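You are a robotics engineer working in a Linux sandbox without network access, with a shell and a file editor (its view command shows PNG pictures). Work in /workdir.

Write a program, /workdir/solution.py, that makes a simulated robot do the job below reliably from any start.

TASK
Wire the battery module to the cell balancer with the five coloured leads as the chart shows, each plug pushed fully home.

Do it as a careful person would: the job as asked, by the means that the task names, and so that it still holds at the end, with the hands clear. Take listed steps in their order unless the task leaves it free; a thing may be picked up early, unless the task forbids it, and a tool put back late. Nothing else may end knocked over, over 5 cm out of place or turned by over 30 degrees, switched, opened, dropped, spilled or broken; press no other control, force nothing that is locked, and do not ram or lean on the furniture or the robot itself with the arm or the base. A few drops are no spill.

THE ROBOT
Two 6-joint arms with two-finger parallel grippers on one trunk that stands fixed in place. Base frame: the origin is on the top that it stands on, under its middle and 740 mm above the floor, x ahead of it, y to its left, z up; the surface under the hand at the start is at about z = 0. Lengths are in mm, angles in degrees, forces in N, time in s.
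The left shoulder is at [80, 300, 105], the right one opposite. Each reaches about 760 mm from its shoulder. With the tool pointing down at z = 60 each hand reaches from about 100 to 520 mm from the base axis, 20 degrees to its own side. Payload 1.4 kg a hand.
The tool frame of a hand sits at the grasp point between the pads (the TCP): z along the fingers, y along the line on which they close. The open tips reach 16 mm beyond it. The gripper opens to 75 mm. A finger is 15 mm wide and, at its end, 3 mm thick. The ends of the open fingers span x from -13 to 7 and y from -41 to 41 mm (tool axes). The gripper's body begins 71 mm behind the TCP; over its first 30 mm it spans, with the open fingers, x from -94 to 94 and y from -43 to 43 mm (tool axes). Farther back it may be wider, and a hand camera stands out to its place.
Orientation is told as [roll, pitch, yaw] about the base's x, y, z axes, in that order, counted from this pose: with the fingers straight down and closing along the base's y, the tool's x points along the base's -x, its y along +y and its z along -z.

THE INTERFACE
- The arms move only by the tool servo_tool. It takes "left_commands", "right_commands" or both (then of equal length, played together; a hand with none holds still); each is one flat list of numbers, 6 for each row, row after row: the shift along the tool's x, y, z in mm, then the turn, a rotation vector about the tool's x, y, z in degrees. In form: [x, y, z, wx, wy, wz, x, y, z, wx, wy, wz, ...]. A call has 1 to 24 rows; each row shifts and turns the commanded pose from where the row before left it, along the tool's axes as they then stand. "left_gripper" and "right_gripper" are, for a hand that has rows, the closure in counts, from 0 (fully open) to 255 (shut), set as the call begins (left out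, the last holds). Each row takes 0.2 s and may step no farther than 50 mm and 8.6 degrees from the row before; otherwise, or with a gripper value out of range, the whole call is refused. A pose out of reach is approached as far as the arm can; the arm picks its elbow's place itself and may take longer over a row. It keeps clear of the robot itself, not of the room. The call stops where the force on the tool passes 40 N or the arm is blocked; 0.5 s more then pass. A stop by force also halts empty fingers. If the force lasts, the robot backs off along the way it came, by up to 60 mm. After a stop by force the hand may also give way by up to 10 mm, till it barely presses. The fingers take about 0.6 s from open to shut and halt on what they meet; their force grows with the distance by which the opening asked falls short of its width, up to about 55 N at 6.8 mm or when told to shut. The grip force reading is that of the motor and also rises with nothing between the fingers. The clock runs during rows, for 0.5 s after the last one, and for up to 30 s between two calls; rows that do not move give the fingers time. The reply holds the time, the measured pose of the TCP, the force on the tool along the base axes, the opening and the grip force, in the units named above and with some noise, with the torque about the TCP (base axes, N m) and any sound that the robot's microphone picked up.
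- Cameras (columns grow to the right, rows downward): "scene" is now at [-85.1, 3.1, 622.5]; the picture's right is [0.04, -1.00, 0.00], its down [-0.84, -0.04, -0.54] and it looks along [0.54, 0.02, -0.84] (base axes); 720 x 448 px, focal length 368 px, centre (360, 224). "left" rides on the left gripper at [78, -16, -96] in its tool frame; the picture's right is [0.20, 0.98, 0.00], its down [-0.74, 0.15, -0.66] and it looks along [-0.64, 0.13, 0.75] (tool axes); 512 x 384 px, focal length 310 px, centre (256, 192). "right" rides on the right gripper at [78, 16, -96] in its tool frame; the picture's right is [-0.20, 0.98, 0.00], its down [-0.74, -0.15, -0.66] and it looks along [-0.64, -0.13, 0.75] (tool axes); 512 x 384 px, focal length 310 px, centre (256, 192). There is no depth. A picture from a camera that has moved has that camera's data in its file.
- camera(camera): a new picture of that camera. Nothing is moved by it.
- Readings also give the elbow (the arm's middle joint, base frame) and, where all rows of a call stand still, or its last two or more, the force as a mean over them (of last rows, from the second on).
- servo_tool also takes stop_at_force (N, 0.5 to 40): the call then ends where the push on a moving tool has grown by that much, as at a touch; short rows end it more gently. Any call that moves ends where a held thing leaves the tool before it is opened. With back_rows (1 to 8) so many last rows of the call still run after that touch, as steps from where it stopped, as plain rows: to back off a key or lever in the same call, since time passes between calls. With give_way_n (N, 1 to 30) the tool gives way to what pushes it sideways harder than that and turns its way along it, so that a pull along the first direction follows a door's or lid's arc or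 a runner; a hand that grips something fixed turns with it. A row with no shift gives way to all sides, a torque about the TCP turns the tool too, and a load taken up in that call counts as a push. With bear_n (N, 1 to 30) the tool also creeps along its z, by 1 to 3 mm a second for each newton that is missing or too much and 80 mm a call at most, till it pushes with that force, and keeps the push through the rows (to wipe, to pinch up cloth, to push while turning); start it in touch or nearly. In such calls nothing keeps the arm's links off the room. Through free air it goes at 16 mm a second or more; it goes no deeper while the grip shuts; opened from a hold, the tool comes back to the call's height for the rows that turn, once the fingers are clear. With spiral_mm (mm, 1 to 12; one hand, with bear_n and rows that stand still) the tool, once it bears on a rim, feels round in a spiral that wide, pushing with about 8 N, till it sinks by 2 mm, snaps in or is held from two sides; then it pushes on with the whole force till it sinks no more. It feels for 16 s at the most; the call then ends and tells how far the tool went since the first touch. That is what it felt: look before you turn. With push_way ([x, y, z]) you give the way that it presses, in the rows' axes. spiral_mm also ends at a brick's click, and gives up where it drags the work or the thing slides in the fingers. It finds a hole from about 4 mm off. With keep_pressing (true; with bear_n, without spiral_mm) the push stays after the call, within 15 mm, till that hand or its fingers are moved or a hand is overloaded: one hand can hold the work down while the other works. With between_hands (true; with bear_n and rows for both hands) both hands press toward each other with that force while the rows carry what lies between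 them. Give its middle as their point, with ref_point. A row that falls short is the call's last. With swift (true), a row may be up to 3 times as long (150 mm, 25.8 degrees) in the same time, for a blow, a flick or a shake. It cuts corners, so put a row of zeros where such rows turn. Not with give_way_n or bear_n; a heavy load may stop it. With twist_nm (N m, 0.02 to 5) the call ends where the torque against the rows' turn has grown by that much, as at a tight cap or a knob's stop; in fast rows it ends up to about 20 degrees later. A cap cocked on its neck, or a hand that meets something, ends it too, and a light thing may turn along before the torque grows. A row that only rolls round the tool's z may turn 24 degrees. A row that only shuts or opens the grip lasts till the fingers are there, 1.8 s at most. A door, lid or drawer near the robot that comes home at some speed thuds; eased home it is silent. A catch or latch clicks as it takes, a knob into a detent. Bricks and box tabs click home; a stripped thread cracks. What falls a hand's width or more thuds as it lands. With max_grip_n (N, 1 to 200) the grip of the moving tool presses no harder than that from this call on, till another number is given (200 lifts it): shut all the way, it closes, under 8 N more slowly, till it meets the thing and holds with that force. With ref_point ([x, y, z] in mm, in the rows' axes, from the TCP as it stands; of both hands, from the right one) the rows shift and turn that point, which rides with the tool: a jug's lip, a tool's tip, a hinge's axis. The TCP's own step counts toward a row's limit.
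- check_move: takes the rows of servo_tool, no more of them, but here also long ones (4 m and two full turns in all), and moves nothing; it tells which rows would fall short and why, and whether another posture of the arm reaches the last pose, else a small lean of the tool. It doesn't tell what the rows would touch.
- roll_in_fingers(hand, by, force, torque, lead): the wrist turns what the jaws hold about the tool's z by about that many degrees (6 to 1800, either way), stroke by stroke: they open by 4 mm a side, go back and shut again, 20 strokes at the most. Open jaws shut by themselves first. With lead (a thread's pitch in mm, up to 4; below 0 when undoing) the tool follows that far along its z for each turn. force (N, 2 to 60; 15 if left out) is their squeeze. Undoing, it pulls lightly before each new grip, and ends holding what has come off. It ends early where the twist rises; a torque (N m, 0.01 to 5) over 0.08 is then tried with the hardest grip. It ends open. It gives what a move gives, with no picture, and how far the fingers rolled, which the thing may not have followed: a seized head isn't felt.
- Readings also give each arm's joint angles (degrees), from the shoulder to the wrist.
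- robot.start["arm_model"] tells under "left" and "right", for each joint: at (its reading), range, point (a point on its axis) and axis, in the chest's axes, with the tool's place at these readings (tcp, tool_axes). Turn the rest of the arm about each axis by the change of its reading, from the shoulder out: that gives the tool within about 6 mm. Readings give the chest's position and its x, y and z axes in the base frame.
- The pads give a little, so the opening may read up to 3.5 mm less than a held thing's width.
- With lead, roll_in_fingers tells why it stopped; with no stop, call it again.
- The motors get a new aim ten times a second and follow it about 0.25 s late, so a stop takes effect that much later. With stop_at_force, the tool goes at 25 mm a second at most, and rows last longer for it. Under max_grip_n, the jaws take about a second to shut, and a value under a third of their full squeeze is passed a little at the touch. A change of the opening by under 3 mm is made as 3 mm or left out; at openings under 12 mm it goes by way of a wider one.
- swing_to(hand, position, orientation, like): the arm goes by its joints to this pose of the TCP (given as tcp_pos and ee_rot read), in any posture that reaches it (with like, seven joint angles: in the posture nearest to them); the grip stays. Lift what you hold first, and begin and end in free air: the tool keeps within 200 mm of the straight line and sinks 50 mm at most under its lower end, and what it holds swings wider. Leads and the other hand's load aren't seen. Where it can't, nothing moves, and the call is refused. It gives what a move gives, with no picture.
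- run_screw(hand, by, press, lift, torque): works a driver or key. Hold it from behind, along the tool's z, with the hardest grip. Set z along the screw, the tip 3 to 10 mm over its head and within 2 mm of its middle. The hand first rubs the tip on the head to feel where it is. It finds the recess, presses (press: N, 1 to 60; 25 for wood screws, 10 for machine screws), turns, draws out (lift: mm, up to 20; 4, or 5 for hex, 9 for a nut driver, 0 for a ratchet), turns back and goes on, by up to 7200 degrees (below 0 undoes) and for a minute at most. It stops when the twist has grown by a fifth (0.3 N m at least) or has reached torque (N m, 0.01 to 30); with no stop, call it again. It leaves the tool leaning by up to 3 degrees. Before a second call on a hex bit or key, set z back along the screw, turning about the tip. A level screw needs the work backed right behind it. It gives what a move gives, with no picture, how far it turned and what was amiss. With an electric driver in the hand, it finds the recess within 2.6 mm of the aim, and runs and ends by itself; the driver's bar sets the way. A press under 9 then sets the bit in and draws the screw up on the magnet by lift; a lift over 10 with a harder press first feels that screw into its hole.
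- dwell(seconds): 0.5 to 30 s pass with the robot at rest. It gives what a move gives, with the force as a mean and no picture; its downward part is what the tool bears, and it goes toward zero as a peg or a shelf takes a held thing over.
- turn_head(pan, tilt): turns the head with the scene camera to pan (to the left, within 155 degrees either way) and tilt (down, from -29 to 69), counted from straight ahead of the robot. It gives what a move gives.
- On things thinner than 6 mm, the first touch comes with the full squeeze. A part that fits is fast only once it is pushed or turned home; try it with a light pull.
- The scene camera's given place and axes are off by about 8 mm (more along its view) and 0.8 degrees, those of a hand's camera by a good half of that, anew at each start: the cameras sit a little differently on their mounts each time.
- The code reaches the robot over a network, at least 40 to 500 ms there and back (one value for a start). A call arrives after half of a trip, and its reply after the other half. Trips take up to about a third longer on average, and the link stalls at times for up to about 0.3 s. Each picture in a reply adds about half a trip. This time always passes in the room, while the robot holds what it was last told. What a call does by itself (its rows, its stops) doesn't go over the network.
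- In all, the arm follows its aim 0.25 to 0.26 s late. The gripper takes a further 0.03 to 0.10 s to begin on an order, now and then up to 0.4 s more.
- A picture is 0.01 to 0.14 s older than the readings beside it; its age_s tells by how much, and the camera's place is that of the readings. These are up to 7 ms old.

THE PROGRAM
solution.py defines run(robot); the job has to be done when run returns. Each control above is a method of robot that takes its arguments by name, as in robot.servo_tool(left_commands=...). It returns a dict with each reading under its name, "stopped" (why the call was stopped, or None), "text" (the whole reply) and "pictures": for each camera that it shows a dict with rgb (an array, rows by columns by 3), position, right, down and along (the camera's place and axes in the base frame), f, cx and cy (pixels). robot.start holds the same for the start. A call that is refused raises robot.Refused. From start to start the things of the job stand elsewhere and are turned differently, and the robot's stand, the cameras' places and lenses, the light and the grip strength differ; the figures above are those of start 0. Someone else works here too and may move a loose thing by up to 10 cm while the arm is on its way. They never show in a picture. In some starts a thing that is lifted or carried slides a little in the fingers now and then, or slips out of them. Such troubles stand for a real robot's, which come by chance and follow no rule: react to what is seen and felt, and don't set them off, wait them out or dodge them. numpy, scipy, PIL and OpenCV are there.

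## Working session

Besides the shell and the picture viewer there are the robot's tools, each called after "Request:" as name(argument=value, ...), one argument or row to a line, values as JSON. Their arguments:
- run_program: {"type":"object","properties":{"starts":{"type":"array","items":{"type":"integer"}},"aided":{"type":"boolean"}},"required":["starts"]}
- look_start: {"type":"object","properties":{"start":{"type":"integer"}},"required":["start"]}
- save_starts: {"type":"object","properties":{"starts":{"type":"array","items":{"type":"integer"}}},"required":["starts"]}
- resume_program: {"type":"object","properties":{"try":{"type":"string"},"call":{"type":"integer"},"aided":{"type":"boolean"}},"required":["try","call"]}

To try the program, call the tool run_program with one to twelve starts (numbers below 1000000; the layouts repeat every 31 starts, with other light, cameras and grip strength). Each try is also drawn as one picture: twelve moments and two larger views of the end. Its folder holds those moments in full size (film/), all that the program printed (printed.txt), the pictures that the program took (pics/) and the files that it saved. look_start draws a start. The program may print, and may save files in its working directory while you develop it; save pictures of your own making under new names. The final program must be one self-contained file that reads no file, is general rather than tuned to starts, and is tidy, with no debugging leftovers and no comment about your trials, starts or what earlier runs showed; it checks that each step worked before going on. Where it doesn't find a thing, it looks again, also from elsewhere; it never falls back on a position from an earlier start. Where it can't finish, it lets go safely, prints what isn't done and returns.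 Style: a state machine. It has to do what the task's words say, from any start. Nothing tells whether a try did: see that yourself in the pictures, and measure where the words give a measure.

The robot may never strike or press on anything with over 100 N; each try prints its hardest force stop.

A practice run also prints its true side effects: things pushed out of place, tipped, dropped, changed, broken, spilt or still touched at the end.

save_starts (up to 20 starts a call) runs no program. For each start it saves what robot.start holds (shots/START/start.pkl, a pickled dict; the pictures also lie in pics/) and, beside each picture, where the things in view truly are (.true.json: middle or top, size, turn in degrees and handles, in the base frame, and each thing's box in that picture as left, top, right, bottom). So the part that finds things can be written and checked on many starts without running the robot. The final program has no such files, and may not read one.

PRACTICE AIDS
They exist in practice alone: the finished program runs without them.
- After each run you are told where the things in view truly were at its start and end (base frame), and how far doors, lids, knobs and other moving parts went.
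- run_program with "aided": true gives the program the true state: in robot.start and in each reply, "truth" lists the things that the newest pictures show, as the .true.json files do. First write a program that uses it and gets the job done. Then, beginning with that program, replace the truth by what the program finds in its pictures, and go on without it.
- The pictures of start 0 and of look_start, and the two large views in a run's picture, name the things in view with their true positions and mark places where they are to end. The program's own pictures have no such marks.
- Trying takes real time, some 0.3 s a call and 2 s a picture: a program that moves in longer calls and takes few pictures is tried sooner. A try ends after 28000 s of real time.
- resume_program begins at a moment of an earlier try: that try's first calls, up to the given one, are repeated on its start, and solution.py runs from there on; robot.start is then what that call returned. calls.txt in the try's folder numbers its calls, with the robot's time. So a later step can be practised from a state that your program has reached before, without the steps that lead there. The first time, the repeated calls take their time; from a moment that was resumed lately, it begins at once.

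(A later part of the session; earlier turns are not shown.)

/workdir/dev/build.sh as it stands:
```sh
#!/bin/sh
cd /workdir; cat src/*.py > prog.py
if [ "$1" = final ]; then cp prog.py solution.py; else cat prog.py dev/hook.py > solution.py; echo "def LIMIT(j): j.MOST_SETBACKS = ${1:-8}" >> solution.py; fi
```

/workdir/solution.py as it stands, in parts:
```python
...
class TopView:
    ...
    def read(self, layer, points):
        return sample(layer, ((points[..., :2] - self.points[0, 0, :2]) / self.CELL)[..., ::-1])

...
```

```bash
cd /workdir && sed -n 1,360p src/e_job.py
```

```text
# ---------------------------------------------------------------- job

PITCH, STEEP_PITCH, FLAT_PITCH = radians([45, 10, 53])
PICK_WIDTH, RELEASE_WIDTH, DRAW_WIDTH, HELD_WIDTH = 23, 19, 28, 10.8
CARRY_HEIGHT, SHED_HEIGHT, STANDOFF = 75, 170, 16
PICK_LEANS, PUSH_LEANS = radians([0, 6, -6, 12, -12]), radians([0, 15, -15, 30, -30, 42, -42])
DRAW_PITCHES, DRAW_YAWS = radians([10, 28, 44]), radians([0, 25, -25])
ENOUGH_FORCE = 32
# Poses from which to look at a lying plug: the tool's pitch in degrees, and how far back and up from the grip.
GLANCES = ((25, 25, 60), (25, 50, 70), (35, 30, 55), (25, 25, 100), (44, 35, 45), (25, 25, 130), (35, 0, 110))
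# Aims for the pin, aside and up from the middle of the hole.
ENTRY_TRIALS = ((0, 0.3), (0, 0.3), (0, 2.2), (0, -1.6), (1.8, 1.2), (-1.8, -0.6), (0, 4.4), (0, -4),
                (-1.8, 1.2), (1.8, -0.6), (0, 6.6), (0, -6.4))
# Forces with which to feel for the hole. A pin that is in sinks by GIVE between them; one on the rim reads DEPTH_ON_RIM.
PROBES, GIVE, DEPTH_ON_RIM, SURELY_IN = (4, 10), 3.5, 1, 9
# Pushes along the socket, aside and up.
PUSHES = ((15, 0, 0), (20, 0, 0), (24, 0, 0), (27, 0, 0), (30, 0, 0), (32, 0, 0), (5, 0, 0), (31, 0, -3), (31, 3, 0), (31, -3, 0), (31, 0, 3))
MOST_FELT = 36
# A plug that stands out by less than the first gap is home, by less than the second it is past its snap.
HOME_GAP, SNAP_GAP = 0.7, 2.5

# A plug on the table, its cable, and whether it is seen itself or only that cable.
Loose = namedtuple("Loose", "colour place cable seen")
# Plugging: take the plug that lies at `place` with this grip, and push it into a box with the hand leaning.
Plugging = namedtuple("Plugging", "cost colour place hand box lean pitch grip glance")
# Pressing: take a new hold of a plug that sticks in its socket, and push it home.
Pressing = namedtuple("Pressing", "cost colour place hand box lean pitch")
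# Drawing: take hold of a lead at `place`, and lay that part of it down at `goal`. The grips are those at either end.
Drawing = namedtuple("Drawing", "cost colour place hand goal grips")
# A way to shift a lead from a hold to a goal, with the places where its loose plugs will then lie.
Shift = namedtuple("Shift", "cost hold goal places by_barrel")


def cheapest(tasks):
    return min(tasks, key=lambda task: task.cost, default=None)


@functools.cache
def held(pitch):
    """A plug in the tool frame."""
    return inv(grip_on_plug(pitch)) @ pose(-1.7 * Z)


def boot_of(plug):
    return apply(plug, -(BARREL + BOOT) * X)


def area_of(points):
    return cv2.convexHull(np.array(points, np.float32)[:, :2].copy())


def cover(areas, plug, stations=(-10, -BARREL, -55)):
    """1 if a part of a plug lies in one of the areas of the table, 0 if it is well outside them all."""
    points = apply(plug, np.outer(stations, X))[:, :2].tolist()
    return ramp(max((cv2.pointPolygonTest(area, point, True) for area in areas for point in points), default=-np.inf), -24, 0)


def trailed(plug, length, hold, goal):
    """Where a plug comes to lie when its cable is towed from a hold that far behind it."""
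    start = barrel = apply(plug, -BARREL / 2 * X)
    reach = max(norm(start - hold), 0.88 * (length + BARREL / 2 + BOOT))
    for point in np.linspace(hold, goal, 10):
        barrel = point + (barrel - point) * min(1, reach / (norm(barrel - point) + 1e-6))
    turned = wrapped(bearing_of(barrel - goal) - heading_of(plug)) * ramp(norm(barrel - start), 0, 50)
    return upright(*barrel[:2], heading_of(plug) + turned, PLUG_RADIUS) @ pose(BARREL / 2 * X)


def sprung_back(start, place):
    """A lead is stiff: the shorter the way of a plug, the more of its turn is lost again when the hand lets go."""
    lost = wrapped(heading_of(start) - heading_of(place)) * (0.12 + 0.35 * ramp(distance(start, place), 130, 40))
    return place @ pose(-30 * X) @ upright(0, 0, lost) @ pose(30 * X)


def with_other_end(lead):
    return itertools.zip_longest(lead, lead[::-1] if len(lead) > 1 else ())


class Planner:
    """Works out which plug to take next, with which hand and how."""

    def __init__(self, world, arms, rows):
        self.world, self.arms, self.rows = world, arms, rows
        self.top, self.stuck, self.failed_holds, self.failed_pushes = None, [], [], []

    def open_boxes(self, colour):
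        return [name for name in BOXES if self.rows[colour] not in self.world.seated[name]]

    def plugged_boxes(self, colour):
        return [name for name in BOXES if name not in self.open_boxes(colour)]

    def socket(self, colour, box):
        return self.world.socket(box, self.rows[colour])

    def failures_at(self, colour, place):
        return [task for task in self.failed_holds if task.colour == colour and distance(task.place, place) < 15]

    def failures_in(self, colour, box):
        return [task for task in self.failed_pushes if (task.colour, task.box) == (colour, box)]

    def penalty(self, hand, colour, place):
        return sum(300 + 300 * (task.hand == hand) for task in self.failures_at(colour, place))

    def aside(self, frame):
        """How far to the left of the middle between the boxes a thing lies."""
        return apply(inv(self.world.box("balancer")), frame[:3, 3])[1] - BOXES["balancer"].width / 2

    def loose(self, colour, place, seen=True):
        return Loose(colour, place, [(length, frame) for length, frame in self.top.follow_cable(colour, boot_of(place)) if length < 170], seen)

    def likeliest(self, colour, sightings):
        """The loose plugs of a colour among sightings from several pictures; those that can never be taken count for less."""
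        rated = [(sighting.merit - 0.1 * len(self.failures_at(colour, sighting.frame)), sighting.frame) for sighting in sightings]
        kept = []
        for merit, place in sorted(rated, key=lambda entry: -entry[0]):
            if merit > 0.42 and all(distance(place, plug.place) > 22 for plug in kept):
                kept.append(self.loose(colour, place))
        return kept[:len(self.open_boxes(colour))]

    def hidden_end(self, colour, lead):
        """Where a plug that isn't seen has to be, found by following the cable from the other end; None if that can't be done."""
        top = self.top
        starts = [boot_of(plug.place) for plug in lead] + [top.shown_at(boot_of(self.socket(colour, box))) for box in self.plugged_boxes(colour)]
        cable = top.follow_cable(colour, starts[0] if starts else top.points[top.layers[colour] == top.layers[colour].max()][0])
        return self.loose(colour, cable[-1][1] @ upright(-BARREL - BOOT, 0, np.pi), False) if cable else None

    # ---- the order of work

    def arch(self, colour, boxes=BOXES):
        """Corners of the part of the table over which a lead hangs when it is plugged into these boxes."""
        sockets = [self.socket(colour, box) for box in boxes]
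        return [(1 - share) * apply(near, -out * X) + share * apply(far, -out * X)
                for near, far in zip(sockets, sockets[::-1]) for share, out in ((0, 0), (0, 80), (0.4, 145))]

    def arches(self, but):
        """The areas under the leads that are plugged in. A plug that lies there can't be lifted without lifting them too."""
        return [area_of(self.arch(colour, boxes)) for colour in COLOURS if colour != but and (boxes := self.plugged_boxes(colour))]

    def order(self, leads):
        """The order of colours in which the fewest leads get under an earlier one; a lead that is begun comes first."""
        @functools.cache
        def covers(earlier, colour):
            arch, lying = self.arch(earlier), [frame[:3, 3] for plug in leads[earlier] for _, frame in plug.cable]
            return [max((cover([area_of(area)], plug.place) for plug in leads[colour]), default=0) for area in (arch, arch + lying)]

        def cost(colour, earlier):
            fenced, brushed = np.transpose([covers(other, colour) for other in earlier])
            return fenced.max() + 0.1 * brushed.sum() + len(earlier) * (20 * len(self.plugged_boxes(colour)) + 0.01 * len(leads[colour]))

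        return min(itertools.permutations(leads), key=lambda order: sum(cost(order[rank], order[:rank]) for rank in range(1, len(order))))

    def upset(self, plug, box, other):
        """How much plugging one end of a lead upsets its other end: by passing over it, twisting, covering or dragging it."""
        socket = self.socket(plug.colour, box)
        passes_over = (self.aside(other.place) - self.aside(plug.place)) * (self.aside(other.place) - self.aside(socket)) < 0
        twists = (self.aside(other.place) > self.aside(plug.place)) == (self.aside(socket) > 0)
        return (passes_over + 0.35 * twists + 0.4 * cover([area_of(self.arch(plug.colour, [box]))], other.place)
                + ramp(distance(other.place, socket), 200, 380))

    def tasks(self, colour, lead):
        """What to do with a lead, the best first: draw it clear if it lies badly and that is likely to help, else plug an end in."""
        boxes, arches = self.open_boxes(colour), self.arches(colour)
        pushes = {box: self.easiest_pushes(colour, box) for box in boxes}
        pluggings = [{box: task for box in boxes if (task := self.plugging(plug, box, pushes[box]))} for plug in lead]
        fenced = [cover(arches, plug.place) > 0.75 for plug in lead]
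        awkward = [under or not tasks or bool(self.failures_at(colour, plug.place)) for plug, tasks, under in zip(lead, pluggings, fenced)]
        drawing = any(awkward) and self.drawing(lead, awkward, {hand for box in boxes for hand in pushes[box]})
        drawn = sum(isinstance(task, Drawing) and task.colour == colour for task in self.failed_holds)
        if drawing and (all(awkward) or (any(fenced) and drawn < 3) or drawing.cost + 100 * drawn < 350):
            yield drawing
        rated = []
        for (plug, other), tasks, later in zip(with_other_end(lead), pluggings, pluggings[::-1]):
            for box, task in tasks.items():
                second = min((second.cost for name, second in later.items() if name != box), default=700)
                rated.append((task.cost + (second + 500 * self.upset(plug, box, other) if other else 0), task))
        yield min(rated, key=lambda entry: entry[0], default=(0, drawing))[1]

    # ---- ways to do it

    def ways_to_push(self, arm, colour, box, pitches):
        """The leans and pitches in which a hand can plug a socket, each with its effort; a leaning wrist can push harder."""
        socket, failed = self.socket(colour, box), [task for task in self.failures_in(colour, box) if task.hand == arm.hand]
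        for lean, pitch in itertools.product(PUSH_LEANS, pitches):
            home = socket @ rolled(lean) @ inv(held(pitch))
            postures = (arm.reaches(shifted(home, rise * Z - back * socket[:3, 0]), RELEASE_WIDTH, 4.5)
                        for back, rise in ((0, 0), (PIN + STANDOFF, 0), (PIN + STANDOFF, CARRY_HEIGHT - SOCKET_HEIGHT)))
            postures = list(itertools.takewhile(lambda q: q is not None, postures))
            if len(postures) == 3:
                weakness = max(ENOUGH_FORCE - arm.strength(postures[0], socket[:3, 0], held(pitch)[:3, 3]), 0)
                penalty = sum(60 + 200 * ((task.lean, task.pitch) == (lean, pitch)) for task in failed)
                yield 15 * weakness + 40 * abs(lean) + 100 * (pitch - PITCH) + penalty, lean, pitch

    def easiest_pushes(self, colour, box, pitches=(PITCH,)):
        return {hand: push for hand, arm in self.arms.items() if (push := min(self.ways_to_push(arm, colour, box, pitches), default=None))}

    @staticmethod
    def way_to_take(arm, plug):
        """A grip on a lying plug and a posture from which to look at it first, or None."""
        grips = (grip_on_plug(PITCH, lean, PICK_WIDTH) for lean in PICK_LEANS)
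        grip = next((grip for grip in grips if all(arm.reaches(shifted(plug @ grip, rise * Z), PICK_WIDTH) is not None for rise in (0, 26))), None)
        for pitch, back, rise in GLANCES if grip is not None else ():
            glance = arm.reaches(shifted(plug @ pose(-back * X) @ grip_on_plug(radians(pitch)), rise * Z), PICK_WIDTH, 10)
            if glance is not None:
                return grip, glance
        return None

    def plugging(self, plug, box, pushes):
        middle = (plug.place[1, 3] + self.socket(plug.colour, box)[1, 3]) / 2
        return cheapest(Plugging(effort - 0.1 * self.arms[hand].side * middle + self.penalty(hand, plug.colour, plug.place),
                                 plug.colour, plug.place, hand, box, lean, pitch, *way)
                        for hand, (effort, lean, pitch) in pushes.items()
                        if plug.seen and (way := self.way_to_take(self.arms[hand], plug.place)))

    def pressing(self, colour, box):
        return cheapest(Pressing(effort, colour, self.socket(colour, box), hand, box, lean, pitch)
                        for hand, (effort, lean, pitch) in self.easiest_pushes(colour, box, (PITCH, FLAT_PITCH)).items())

    # ---- drawing a lead clear

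    def within_span(self, colour, point, span):
        return all(norm(boot_of(self.socket(colour, box)) - point) < span for box in self.plugged_boxes(colour))

    def easily_taken(self, place, hands):
        """Whether a hand can take a plug there, even if it comes to lie a little turned."""
        places = [place] + [place @ pose(-40 * X) @ upright(0, 0, angle) @ pose(30 * X) for angle in radians([15, -15])]
        return any(all(self.way_to_take(self.arms[hand], place) for place in places) for hand in hands)

    def drawbacks(self, plug):
        """A function that tells what speaks against a place for a plug."""
        arches, boxes, surroundings = self.arches(plug.colour), self.world.boxes(), grid(range(-50, 20, 5), range(-20, 21, 5), 0)

        def cost(place):
            gap = min(box_gap(BOXES[name], frame, place[:3, 3]) for name, frame in boxes.items())
            askew = abs(wrapped(heading_of(place) - heading_of(boxes["balancer"])))
            return (500 * cover(arches, place, (5, -BARREL, -55)) + 500 * self.top.clutter(apply(place, surroundings), plug.colour)
                    + 150 * ramp(gap, 80, 20) + 80 * max(askew - 1, 0))
        return cost

    def effort_to_hold(self, plug, hold):
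        crowd = self.top.clutter(apply(hold, grid(range(-12, 13, 4), (-18, -14, -10, 10, 14, 18), 0)))
        return 400 * crowd + 800 * cover(self.arches(plug.colour), hold, (10, -10))

    def swings(self, plug, other=None):
        """Ways to lay a plug elsewhere by its barrel. It swings about a point of its cable, and keeps off the lead's other end."""
        hold, here, drawbacks = plug.place @ pose(GRIP_PLACE * X), plug.place[:3, 3], self.drawbacks(plug)
        pivot = ([apply(plug.place, -130 * X)] + [frame[:3, 3] for length, frame in plug.cable if 50 < length < 110])[-1]
        other_leg = np.array([other.place[:3, 3]] + [frame[:3, 3] for length, frame in other.cable if length < 90] if other else [1e3 * Z])
        effort = self.effort_to_hold(plug, hold) + (drawbacks(other.place) if other else 0)
        for spot in here + grid(*[np.arange(-175, 176, 25)] * 2, 0):
            swing = wrapped(bearing_of(spot - pivot) - heading_of(plug.place))
            if norm(spot - here) > 30 and abs(swing) < radians(110) and self.within_span(plug.colour, spot, LEAD_SPAN - 20):
                cost = (effort + 0.5 * norm(spot - here) + max(norm(here - pivot) - norm(spot - pivot), 0)
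                        + 400 * ramp(cdist(np.linspace(here, spot, 20)[5:], other_leg).min(), 25, 12))
                for bend in radians([0, 20, -20]):
                    laid = upright(*spot[:2], heading_of(plug.place) + 1.2 * swing + bend, PLUG_RADIUS)
                    place = sprung_back(plug.place, laid)
                    crowded = ramp(cdist(apply(place, np.outer((PIN, -BARREL), X)), other_leg).min(), 45, 20)
                    yield Shift(cost + 80 * abs(bend) + 200 * crowded + drawbacks(place), hold, laid @ pose(GRIP_PLACE * X),
                                [place] + ([other.place] if other else []), True)

    def tows(self, plug, other):
        """Ways to tow a lead by the cable behind a plug. The plugs trail after the hand, also from under other leads."""
        drawbacks = self.drawbacks(plug)
        for length, hold in plug.cable:
            effort, here = self.effort_to_hold(plug, hold), hold[:3, 3]
            ends = [(plug.place, length)] + ([(other.place, CABLE - length)] if other else [])
            for way, heading in itertools.product(range(50, 231, 30), radians(range(0, 360, 15))):
                spot = apply(upright(*here[:2], heading, PLUG_RADIUS), way * X)
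                if (spot - here) @ (plug.place[:3, 3] - here) > 0.35 * way * norm(plug.place[:3, 3] - here):
                    continue
                places = [trailed(*end, here, spot) for end in ends]
                turned = wrapped(bearing_of(places[0][:3, 3] - spot) - bearing_of(plug.place[:3, 3] - here))
                places = [sprung_back(start, place) for (start, _), place in zip(ends, places)]
                crowded = ramp(distance(*places), 35, 15) if other else 0
                cramped = ramp(min(norm(spot[:2] - POSTS, axis=1) - POST_RADII), 130, 50)
                cost = effort + 0.5 * way + 200 * crowded + 100 * cramped + 400 * self.top.clutter(np.linspace(here, spot, 40)[8:])
                if self.within_span(plug.colour, spot, LEAD_SPAN - length):
                    yield Shift(cost + sum(map(drawbacks, places)), hold, upright(*spot[:2], heading_of(hold) + turned, PLUG_RADIUS), places, False)

    def ways_to_hold(self, colour, hold):
        """The hands and grips with which a lead can be taken hold of, each with its cost and posture, the best first."""
        ways = []
        for (hand, arm), pitch, flip, yaw in itertools.product(self.arms.items(), DRAW_PITCHES, (0, np.pi), DRAW_YAWS):
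            grip = upright(0, 0, flip) @ pose(-GRIP_PLACE * X) @ grip_on_plug(pitch)
            q = arm.reaches(hold @ upright(0, 0, yaw) @ grip, DRAW_WIDTH, 10)
            ways += [] if q is None else [(self.penalty(hand, colour, hold) + 60 * pitch + 150 * abs(yaw), arm, grip, yaw, q)]
        return sorted(ways, key=lambda way: way[0])

    @staticmethod
    def drawings_for(colour, shift, ways_to_hold):
        turned = wrapped(heading_of(shift.goal) - heading_of(shift.hold))
        for (cost, arm, grip, yaw, q), last_yaw in itertools.product(ways_to_hold, DRAW_YAWS[:1 if shift.by_barrel else 3]):
            grips = [upright(0, 0, angle) @ grip for angle in (yaw, last_yaw)]
            end = arm.reaches(shift.goal @ grips[1], DRAW_WIDTH, 10)
            if end is not None and np.abs(end - q).max() < radians(150) and all(arm.clearance(step, DRAW_WIDTH) > 8 for step in arm.line(q, end)):
                cost += 100 * abs(last_yaw) + 300 * max(-last_yaw * turned, 0) + 80 * ramp(min(q[2], end[2]), radians(40), radians(20))
                yield Drawing(cost, colour, shift.hold, arm.hand, shift.goal, grips)

    def drawing(self, lead, awkward, hands):
        """The best way to shift a lead so that its plugs can be taken by one of these hands; None if there is none."""
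        @functools.cache
        def easily_taken(x, y, heading):
            return self.easily_taken(upright(15 * x, 15 * y, heading / 6, PLUG_RADIUS), hands)

        shifts, colour, holds, best = [], lead[0].colour, {}, Drawing(2500, *[None] * 5)
        for (plug, other), flags in zip(with_other_end(lead), (awkward, awkward[::-1])):
            for shift in itertools.chain(self.tows(plug, other), self.swings(plug, other) if plug.seen else ()):
                left_lying = [flag and distance(end.place, place) < 25 for flag, end, place in zip(flags, (plug, other), shift.places)]
                shifts.append(shift._replace(cost=shift.cost + 200 * sum(left_lying) + 400 * (sum(left_lying) == sum(flags))))
        for shift in sorted(shifts, key=lambda shift: shift.cost)[:2000]:
            if shift.cost > best.cost - 10:
                break
            if id(shift.hold) not in holds:
                holds[id(shift.hold)] = self.ways_to_hold(colour, shift.hold)
            cost = shift.cost + min((way[0] for way in holds[id(shift.hold)]), default=np.inf)
            for place in shift.places:
                cost += 300 * (cost < best.cost and not easily_taken(*np.round([*place[:2, 3] / 15, 6 * heading_of(place)])))
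            task = next(self.drawings_for(colour, shift, holds[id(shift.hold)]), None) if cost < best.cost else None
            if task and task.cost + cost - holds[id(shift.hold)][0][0] < best.cost:
                best = task._replace(cost=task.cost + cost - holds[id(shift.hold)][0][0])
        return best if best.hand else None


class Job:
    """The state machine. Each state does one step, checks it, and returns the next state."""
    MOST_SETBACKS = 40

    def __init__(self, robot):
        self.robot, self.world = robot, World(robot)
        self.arms = {hand: Arm(self.world, hand) for hand in HANDS}
        self.planner, self.task, self.trouble = None, None, None
        self.setbacks, self.times_lost, self.has_shed, self.at_socket = 0, 0, False, False

    def run(self):
        state = self.clear_view
        while state:
            try:
                state = state()
            except (Setback, self.robot.Refused) as trouble:
                print(f"{state.__name__}: {trouble}")
                self.trouble, self.setbacks = trouble, self.setbacks + 1
                self.times_lost += isinstance(trouble, Lost)
                state = self.recover if self.setbacks < self.MOST_SETBACKS + 4 else self.give_up
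        self.report()

    @property
    def arm(self):
        return self.arms[self.task.hand]

    def socket(self):
        return self.planner.socket(self.task.colour, self.task.box)

    def report(self):
        missing = [(colour, name) for colour in COLOURS for name in (self.planner.open_boxes(colour) if self.planner else BOXES)]
        missing += self.planner.stuck if self.planner else []
        print("Not done: " + ", ".join(f"{colour} lead to the {name}" for colour, name in missing) if missing else "All ten plugs are home.")

    def turn_head(self, pan, tilt):
        self.world.readings = self.robot.turn_head(pan=pan, tilt=tilt)

    def look(self, hand):
```

```bash
cd /workdir && sed -n 360,770p src/e_job.py
```

```text
    def look(self, hand):
        """A picture from a hand, and the boxes that should be in it but are not."""
        view = self.world.hand_view(hand)
        return view, [name for name in BOXES if self.world.fit_box(view, name) == 0]

    def go_to(self, hand, target):
        """Bring an empty hand to a pose from which to look, if it can get there."""
        arm = self.arms[hand]
        q = arm.reaches(target, PICK_WIDTH, 12)
        path = None if q is None else arm.route(q, PICK_WIDTH)
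        if path is not None:
            arm.follow(path, closure_for(PICK_WIDTH))
        return path is not None

    def park(self, hand):
        arm = self.arms[hand]
        if np.abs(arm.joints() - arm.parked()).max() > radians(5):
            arm.travel(arm.parked())

    # ---- getting ready

    def clear_view(self):
        for hand, arm in self.arms.items():
            x, y, _ = arm.tool()[:3, 3]
            raised = arm.solve(pose((x - 60, y, 165), tool_attitude(radians(25))))
            arm.follow(arm.path([raised, arm.parked()]))
            self.world.fit_fingers(hand)
        return self.study_bench

    def study_bench(self):
        self.world.start_afresh()
        self.times_lost = 0
        for pan, tilt in ((0, 38), (-15, 34), (15, 42), (0, 28)):
            self.turn_head(pan, tilt)
            view = self.world.scene_view()
            if all([self.world.find_box(view, name) for name in ("balancer", "module")]):
                rows = read_chart(view, self.world.box("balancer"))
                if rows or self.planner:
                    self.planner = self.planner or Planner(self.world, self.arms, rows)
                    self.turn_head(0, 57)
                    return self.calibrate_hands
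        print("The boxes or the chart could not be made out.")
        return None

    def lookouts(self, name, pitch):
        """Poses from which a hand sees a box and the table before it."""
        return [self.world.box(name) @ pose((-back, aside, 100), tool_attitude(pitch)) for back, aside in ((110, 0), (70, 0), (110, 40), (110, -40))]

    def calibrate_hands(self):
        for hand, name in zip(HANDS, BOXES):
            for lookout in self.lookouts(name, radians(35)):
                if self.go_to(hand, lookout) and self.world.anchor(self.world.hand_view(hand), name):
                    self.look(hand)
                    break
            self.park(hand)
        return self.survey

    # ---- choosing the next plug

    def views_of_table(self):
        """Top views of the table, each with the least merit of a sighting in it: from the head, the hands, the head turned aside."""
        world = self.world
        view = world.scene_view()
        world.fit_box(view, "balancer")
        if not world.find_box(view, "module"):
            raise Setback("the module isn't in sight")
        self.planner.top = TopView(view, world.boxes(), (60, -560), (700, 560))
        yield self.planner.top, 0.5
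        for pan in (35, -35):
            self.turn_head(pan, 57)
            view = world.scene_view()
            self.turn_head(0, 57)
            yield TopView(view, world.boxes(), (0, -700), (750, 700)), 0.6
        for hand, name in zip(HANDS, BOXES):
            if any(self.go_to(hand, lookout) for lookout in self.lookouts(name, STEEP_PITCH)):
                (view, _), middle = self.look(hand), world.box(name)[:2, 3]
                top = TopView(view, world.boxes(), middle - 200, middle + 200)
                self.park(hand)
                yield top, 0.75

    def loose_leads(self):
        """The loose plugs by colour. If the next lead lacks one, it is sought from elsewhere, and last by following the cable."""
        planner = self.planner
        sightings = {colour: [] for colour in COLOURS if planner.open_boxes(colour)}
        for top, least_merit in self.views_of_table():
            for colour in sightings:
                sightings[colour] += [sighting for sighting in top.plugs(colour) if sighting.merit > least_merit]
            leads = {colour: planner.likeliest(colour, seen) for colour, seen in sightings.items()}
            short = [colour for colour, lead in leads.items() if len(lead) < len(planner.open_boxes(colour))]
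            if not short or (planner.order(leads)[0] not in short and all(leads.values())):
                break
        for colour in short:
            leads[colour] += filter(None, [planner.hidden_end(colour, leads[colour])])
        return leads

    def survey(self):
        """Choose the next task. Each lead is finished before the next is begun, so that it comes to lie on top."""
        planner, self.task, self.has_shed, self.at_socket = self.planner, None, False, False
        if self.setbacks >= self.MOST_SETBACKS:
            return self.give_up
        if self.times_lost > 1:
            return self.study_bench
        if not planner.stuck and not any(map(planner.open_boxes, COLOURS)):
            return self.inspect
        leads = self.loose_leads()
        pressings = (planner.pressing(colour, box) for colour, box in planner.stuck if len(planner.failures_in(colour, box)) < 8)
        tasks = (task for colour in planner.order(leads) for task in planner.tasks(colour, leads[colour]))
        self.task = next(filter(None, itertools.chain(pressings, tasks)), None)
        if not self.task:
            raise Setback("no plug can be taken")
        return {Plugging: self.approach, Pressing: self.regrip, Drawing: self.draw_clear}[type(self.task)]

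    def draw_clear(self):
        arm, task = self.arm, self.task
        start, end = task.place @ task.grips[0], task.goal @ task.grips[1]
        arm.travel(arm.near(shifted(start, 45 * Z), arm.solve(start)), DRAW_WIDTH)
        arm.run_up(shifted(start, 20 * Z), -Z, FINGER_TIP)
        for rise in (8, -5):
            arm.creep(FINGER_TIP, shifted(start, rise * Z))
        arm.grip(SHUT)
        rise = 24 if arm.width() > PLUG_RADIUS else 12
        last = arm.solve(end)
        stops = [arm.near(arm.raised(start, rise)), arm.near(arm.raised(end, rise, last), last)]
        try:
            arm.tug(arm.path(stops + [arm.near(shifted(end, 2 * Z), last)]))
        except HeldBack:
            arm.travel(arm.near(shifted(start, 15 * Z)))
            raise
        self.planner.failed_holds.append(task)
        self.setbacks += 1
        return self.withdraw

    # ---- taking it

    def approach(self):
        arm, world, task = self.arm, self.world, self.task
        arm.travel(task.glance, PICK_WIDTH)
        view, missed = self.look(arm.hand)
        if missed and not self.planner.failures_at(task.colour, task.place):
            raise Lost(f"the {missed[0]} isn't where it was seen")
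        top = TopView(view, world.boxes(), task.place[:2, 3] - 110, task.place[:2, 3] + 110)
        near = [sighting.frame for sighting in top.plugs(task.colour)
                if np.all(np.abs(apply(inv(task.place), sighting.frame[:3, 3])) < (32, 20, 1)) and sighting.frame[:3, 0] @ task.place[:3, 0] > 0.8]
        if not world.find_lying_plug(view, task.colour, *((near[0], 0.4) if near else (task.place, 0.65))):
            raise Setback("the plug isn't where it was seen")
        if tilt_of(world.plug()) < radians(-6) and not self.planner.failures_at(task.colour, task.place):
            raise Setback("the plug lies on another lead")
        return self.grasp

    def grasp(self):
        arm, world = self.arm, self.world

        def at_plug(rise):
            plug = world.plug()
            tilt = min(tilt_of(plug), radians(14)) * (tilt_of(plug) > radians(5))
            return shifted(upright(*plug[:2, 3], heading_of(plug), PLUG_RADIUS) @ tilted(tilt) @ self.task.grip, rise * Z)

        arm.run_up(at_plug(26), -Z, FINGER_TIP)
        view = world.hand_view(arm.hand)
        world.insist(lambda least_hits: world.fit_loose_plug(view, least_hits), "plug", World.NUDGED)
        for rise in (14, 3, -4):
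            arm.creep(FINGER_TIP, at_plug(rise))
        self.close_on_plug()
        return self.lift

    def close_on_plug(self):
        along = (inv(self.arm.tool() @ held(self.task.pitch)) @ self.world.plug())[0, 3]
        self.arm.grip(SHUT)
        self.check_hold()
        self.world.expect_plug(self.task.colour, held(self.task.pitch) @ pose(along * X), World.HELD, self.arm.hand)

    def check_hold(self):
        if abs(self.arm.width() - HELD_WIDTH) > 1.2:
            raise Setback("the fingers don't have the barrel")

    def lift(self):
        """Raise the plug; if a lead hangs over it, draw it back first, so that its pin doesn't hook that lead."""
        arm, world = self.arm, self.world
        plug, low = arm.tool() @ world.plug(), shifted(arm.tool(), 6 * Z)
        covered, onward = cover(self.planner.arches(self.task.colour), plug, (PIN, 0)) > 0.2, plug[:3, 0] * (1, 1, 0)
        backs = [shifted(low, -length * onward) for length in (42, 30, 20) if covered] + [shifted(low, 15 * Z - 12 * onward)]
        back = next((back for back in backs if arm.reaches(back, HELD_WIDTH, 4) is not None), shifted(low, 15 * Z))
        raised = arm.solve(arm.raised(back, CARRY_HEIGHT - (back @ world.plug())[2, 3]), arm.joints())
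        arm.follow(arm.path([arm.near(back), self.task.glance if raised is None else raised]))
        return self.carry

    def shed(self):
        """Lift the plug high with its pin pointing up, so that other leads slide off its boot."""
        arm, self.has_shed = self.arm, True
        plug = arm.tool() @ self.world.plug()
        for tilt in radians([35, 25, 12, 0, -15]):
            tool = plug @ pose(rotation=turn(-tilt * Y)) @ inv(self.world.plug())
            q = arm.solve(arm.raised(tool, SHED_HEIGHT - plug[2, 3]), arm.joints())
            if q is not None and all(arm.clearance(step, HELD_WIDTH) > 4 for step in arm.path([q])):
                arm.tug(arm.path([q]))
                break
        return self.carry

    def carry(self):
        self.arm.travel(self.arm.solve(self.tool_at(-STANDOFF - 4, 0, CARRY_HEIGHT - SOCKET_HEIGHT)))
        self.look_at_socket()
        return self.enter

    # ---- plugging it in

    def tool_at(self, depth, aside=0.0, up=0.0):
        """The tool's pose with the pin's tip this deep in the socket."""
        return self.socket() @ pose((depth - PIN, aside, up)) @ rolled(self.task.lean) @ inv(self.world.plug())

    def pin(self):
        """The pin's tip in the tool frame."""
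        return apply(self.world.plug(), PIN * X)

    def tip(self):
        """The pin's tip in the socket's frame."""
        return apply(inv(self.socket()) @ self.arm.tool(), self.pin())

    def push(self, depth, force, aside=0.0, up=0.0):
        return self.arm.push(self.tool_at(depth, aside, up), self.socket()[:3, :3] @ force, self.world.plug()[:3, 3])

    def look_at_socket(self):
        world, box = self.world, self.task.box
        self.check_hold()
        view = world.hand_view(self.arm.hand)
        if not world.insist(lambda least_hits: world.fit_box(view, box, least_hits), box, World.BOX_SHOVED):
            raise Lost("the socket isn't where it was seen")
        slip = inv(held(self.task.pitch)) @ world.plug()
        if abs(slip[0, 3]) > 8 or not radians(-8) < tilt_of(slip) < radians(14):
            raise Setback("the plug has slipped in the fingers")

    def enter(self):
        arm = self.arm
        arm.heard_snap, self.at_socket = False, True
        for aim in ENTRY_TRIALS:
            arm.run_up(self.tool_at(-STANDOFF, *aim), self.socket()[:3, 0], self.pin())
            for depth in (-9, -4):
                self.look_at_socket()
                arm.creep(self.pin(), self.tool_at(depth, *aim))
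            arm.creep(self.pin(), self.tool_at(0, *aim), self.tool_at(8, *aim))
            if self.feel_hole(aim):
                return self.push_home
        raise Setback("the pin didn't find the hole")

    def feel_hole(self, aim):
        """Whether the pin is in: it sinks further as the push grows, or it won't come out. If not, it has been drawn back."""
        arm, depths = self.arm, []
        for force in PROBES:
            self.push(8 + force / 2, (force, 0, 0), *aim)
            depths.append(self.tip()[0])
            if arm.leans_on_something() and depths[0] < SURELY_IN:
                raise Setback("the hand touches a box")
            if depths[0] < DEPTH_ON_RIM:
                break
        if arm.heard_snap or depths[0] > SURELY_IN + 2 or (depths[-1] - depths[0] > GIVE and depths[-1] > SURELY_IN):
            return True
        arm.move(self.tool_at(min(depths[0], 3) - 11, *np.clip(self.tip()[1:], -2.5, 2.5)), free=False)
        if self.tip()[0] > depths[0] - 2:
            return True
        self.world.plug_base = self.world.plug_base @ pose(0.7 * np.clip(DEPTH_ON_RIM - depths[0], -5, 5) * X)
        return False

    def push_home(self):
        """Push harder step by step until the plug snaps in, and then once more."""
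        most = np.inf
        for force, aside, up in PUSHES:
            force, snapped = min(force, most), self.arm.heard_snap
            if not self.push(min(PIN + 3, self.tip()[0] + 5), (force, aside, up)):
                if self.tip()[0] < 5:
                    raise Setback("the push was stopped, and the pin has come out")
                break
            if not (self.arm.heard_snap or -5 < (rolled(self.task.lean)[:3, :3].T @ self.tip())[2] < 9):
                raise Setback("the pin has slid off the socket")
            if snapped or self.arm.leans_on_something():
                break
            most = force + MOST_FELT - self.arm.felt()
        return self.let_go

    def let_go(self):
        arm, world, task = self.arm, self.world, self.task
        world.holder = None
        world.seated[task.box].add(self.planner.rows[task.colour])
        if not arm.heard_snap:
            print(f"The {task.colour} plug hasn't snapped into the {task.box} yet.")
            self.planner.stuck.append((task.colour, task.box))
            self.planner.failed_pushes.append(task)
            self.setbacks += 1
        if task.box == "module":
            world.belief.loosen("module", (1.5, 1, 0.012))
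        for _ in range(2):
            arm.relax()
        arm.grip(closure_for(RELEASE_WIDTH))
        inward, _, up = (self.socket() @ rolled(task.lean))[:3, :3].T
        off = shifted(arm.tool(), 20 * up - 6 * inward)
        arm.move(off, arm.raised(shifted(off, -20 * inward), 45))
        self.park(arm.hand)
        return self.survey

    def regrip(self):
        """Take a new hold of a plug that isn't home."""
        arm, world, task = self.arm, self.world, self.task

        def at_plug(rise, plug):
            return plug @ rolled(task.lean) @ pose(rise * Z) @ inv(held(task.pitch))

        self.at_socket = True
        arm.travel(arm.solve(at_plug(35, self.socket() @ pose(-25 * X))), PICK_WIDTH)
        view, _ = self.look(arm.hand)
        gap = world.plug_gap(view, task.colour, self.socket())
        if gap is None and any(isinstance(other, Pressing) for other in self.planner.failures_in(task.colour, task.box)):
            self.unseat(task.colour, task.box)
        if gap is None:
            raise Setback("the plug can't be made out in its socket")
        plug = self.socket() @ pose(-gap * X)
        arm.run_up(at_plug(20, plug), -(plug @ rolled(task.lean))[:3, 2], FINGER_TIP)
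        for rise in (9, 0):
            arm.creep(FINGER_TIP, at_plug(rise, plug))
        self.close_on_plug()
        self.unseat(task.colour, task.box)
        if gap < SNAP_GAP:
            self.planner.failed_pushes.append(task)
        arm.heard_snap = gap < SNAP_GAP
        self.push(PIN - gap + 4, (22 if arm.heard_snap else 10, 0, 0))
        return self.push_home

    def unseat(self, colour, box):
        self.world.seated[box].discard(self.planner.rows[colour])
        self.planner.stuck = [other for other in self.planner.stuck if other != (colour, box)]

    def gaps_in(self, box):
        """For each colour, how far its plug stands out of a box in the pictures that show it; nothing if no hand can look."""
        world, gaps = self.world, []
        for arm in sorted(self.arms.values(), key=lambda arm: -arm.side * world.box(box)[1, 3]):
            for aside in (35, -35, 0) if len(gaps) < 2 else ():
                if self.go_to(arm.hand, world.box(box) @ pose((-45, aside, 135), tool_attitude(STEEP_PITCH))):
                    view, _ = self.look(arm.hand)
                    gaps.append([world.plug_gap(view, colour, self.planner.socket(colour, box)) for colour in COLOURS])
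            self.park(arm.hand)
        return {colour: [gap for gap in seen if gap is not None] for colour, seen in zip(COLOURS, zip(*gaps))}

    def inspect(self):
        """Look at every plug once more, since work on one lead may have pulled at another."""
        planner = self.planner
        for box in BOXES:
            for colour, gaps in self.gaps_in(box).items():
                pressings = sum(isinstance(task, Pressing) for task in planner.failures_in(colour, box))
                if (np.median(gaps) if gaps else SNAP_GAP) > min(HOME_GAP * (1 + pressings), SNAP_GAP + 0.1):
                    print(f"The {colour} plug doesn't look home in the {box}.")
                    planner.stuck.append((colour, box))
        self.setbacks += bool(planner.stuck)
        return self.survey if planner.stuck else None

    # ---- getting out of trouble

    def recover(self):
        if not self.task:
            for hand in HANDS:
                self.arms[hand].relax()
                self.park(hand)
            return self.survey if self.planner else self.study_bench
        self.arm.relax()
        holding = self.world.holder and self.arm.width() > 3
        if holding and isinstance(self.trouble, HeldBack) and not (self.has_shed or self.at_socket):
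            return self.shed
        (self.planner.failed_pushes if self.at_socket else self.planner.failed_holds).append(self.task)
        if holding:
            depth, *offset = self.tip()
            return self.let_go if depth > 5 and norm(offset) < 5 else self.set_down
        self.world.holder = None
        return self.withdraw

    def set_down(self):
        """Lay the plug on an open place or, if the hand is caught, back where it was."""
        arm, task = self.arm, self.task
        caught = isinstance(self.trouble, HeldBack) and not self.at_socket
        shifts = [] if caught else sorted(self.planner.swings(self.planner.loose(task.colour, task.place)), key=lambda shift: shift.cost)
        place = next((shift.places[0] for shift in shifts[:200] if self.planner.easily_taken(shift.places[0], [arm.hand])), task.place)
        spot = upright(*place[:2, 3], heading_of(place), PLUG_RADIUS) @ (self.planner.way_to_take(arm, place) or [grip_on_plug(PITCH)])[0]
        with contextlib.suppress(Setback):
            if self.tip()[0] > -10:
                arm.move(shifted(arm.tool(), -15 * self.socket()[:3, 0]), free=False)
            arm.move(arm.raised(arm.tool(), max(CARRY_HEIGHT - arm.tool()[2, 3], 0)), free=False)
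            arm.travel(arm.solve(shifted(spot, 50 * Z)))
        below = shifted(arm.tool(), (spot[2, 3] + 1 - arm.tool()[2, 3]) * Z)
        self.world.holder = None
        if arm.reaches(below, PICK_WIDTH, 0) is not None:
            arm.move(below, free=False)
        return self.withdraw

    def withdraw(self):
        arm = self.arm
        arm.grip(closure_for(PICK_WIDTH))
        if arm.tool()[2, 3] < 90:
            with contextlib.suppress(Setback):
                arm.move(arm.raised(arm.tool(), 95 - arm.tool()[2, 3]))
        self.park(arm.hand)
        return self.survey

    def give_up(self):
        self.world.holder = None
        for hand, arm in self.arms.items():
            with contextlib.suppress(Setback, self.robot.Refused):
                arm.grip(closure_for(PICK_WIDTH))
                self.park(hand)


def run(robot):
    Job(robot).run()
```

```bash
cd /workdir && sh dev/build.sh 14 && python3 -c "import ast;ast.parse(open('solution.py').read())" && tail -1 solution.py && ls runs | tail -5 && df -h /workdir | tail -1
```

```text
def LIMIT(j): j.MOST_SETBACKS = 14
024_start88
024_start89
024_start90
024_start91
024_start92
/dev/vda        252G  5.1G   77G   7% /
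```

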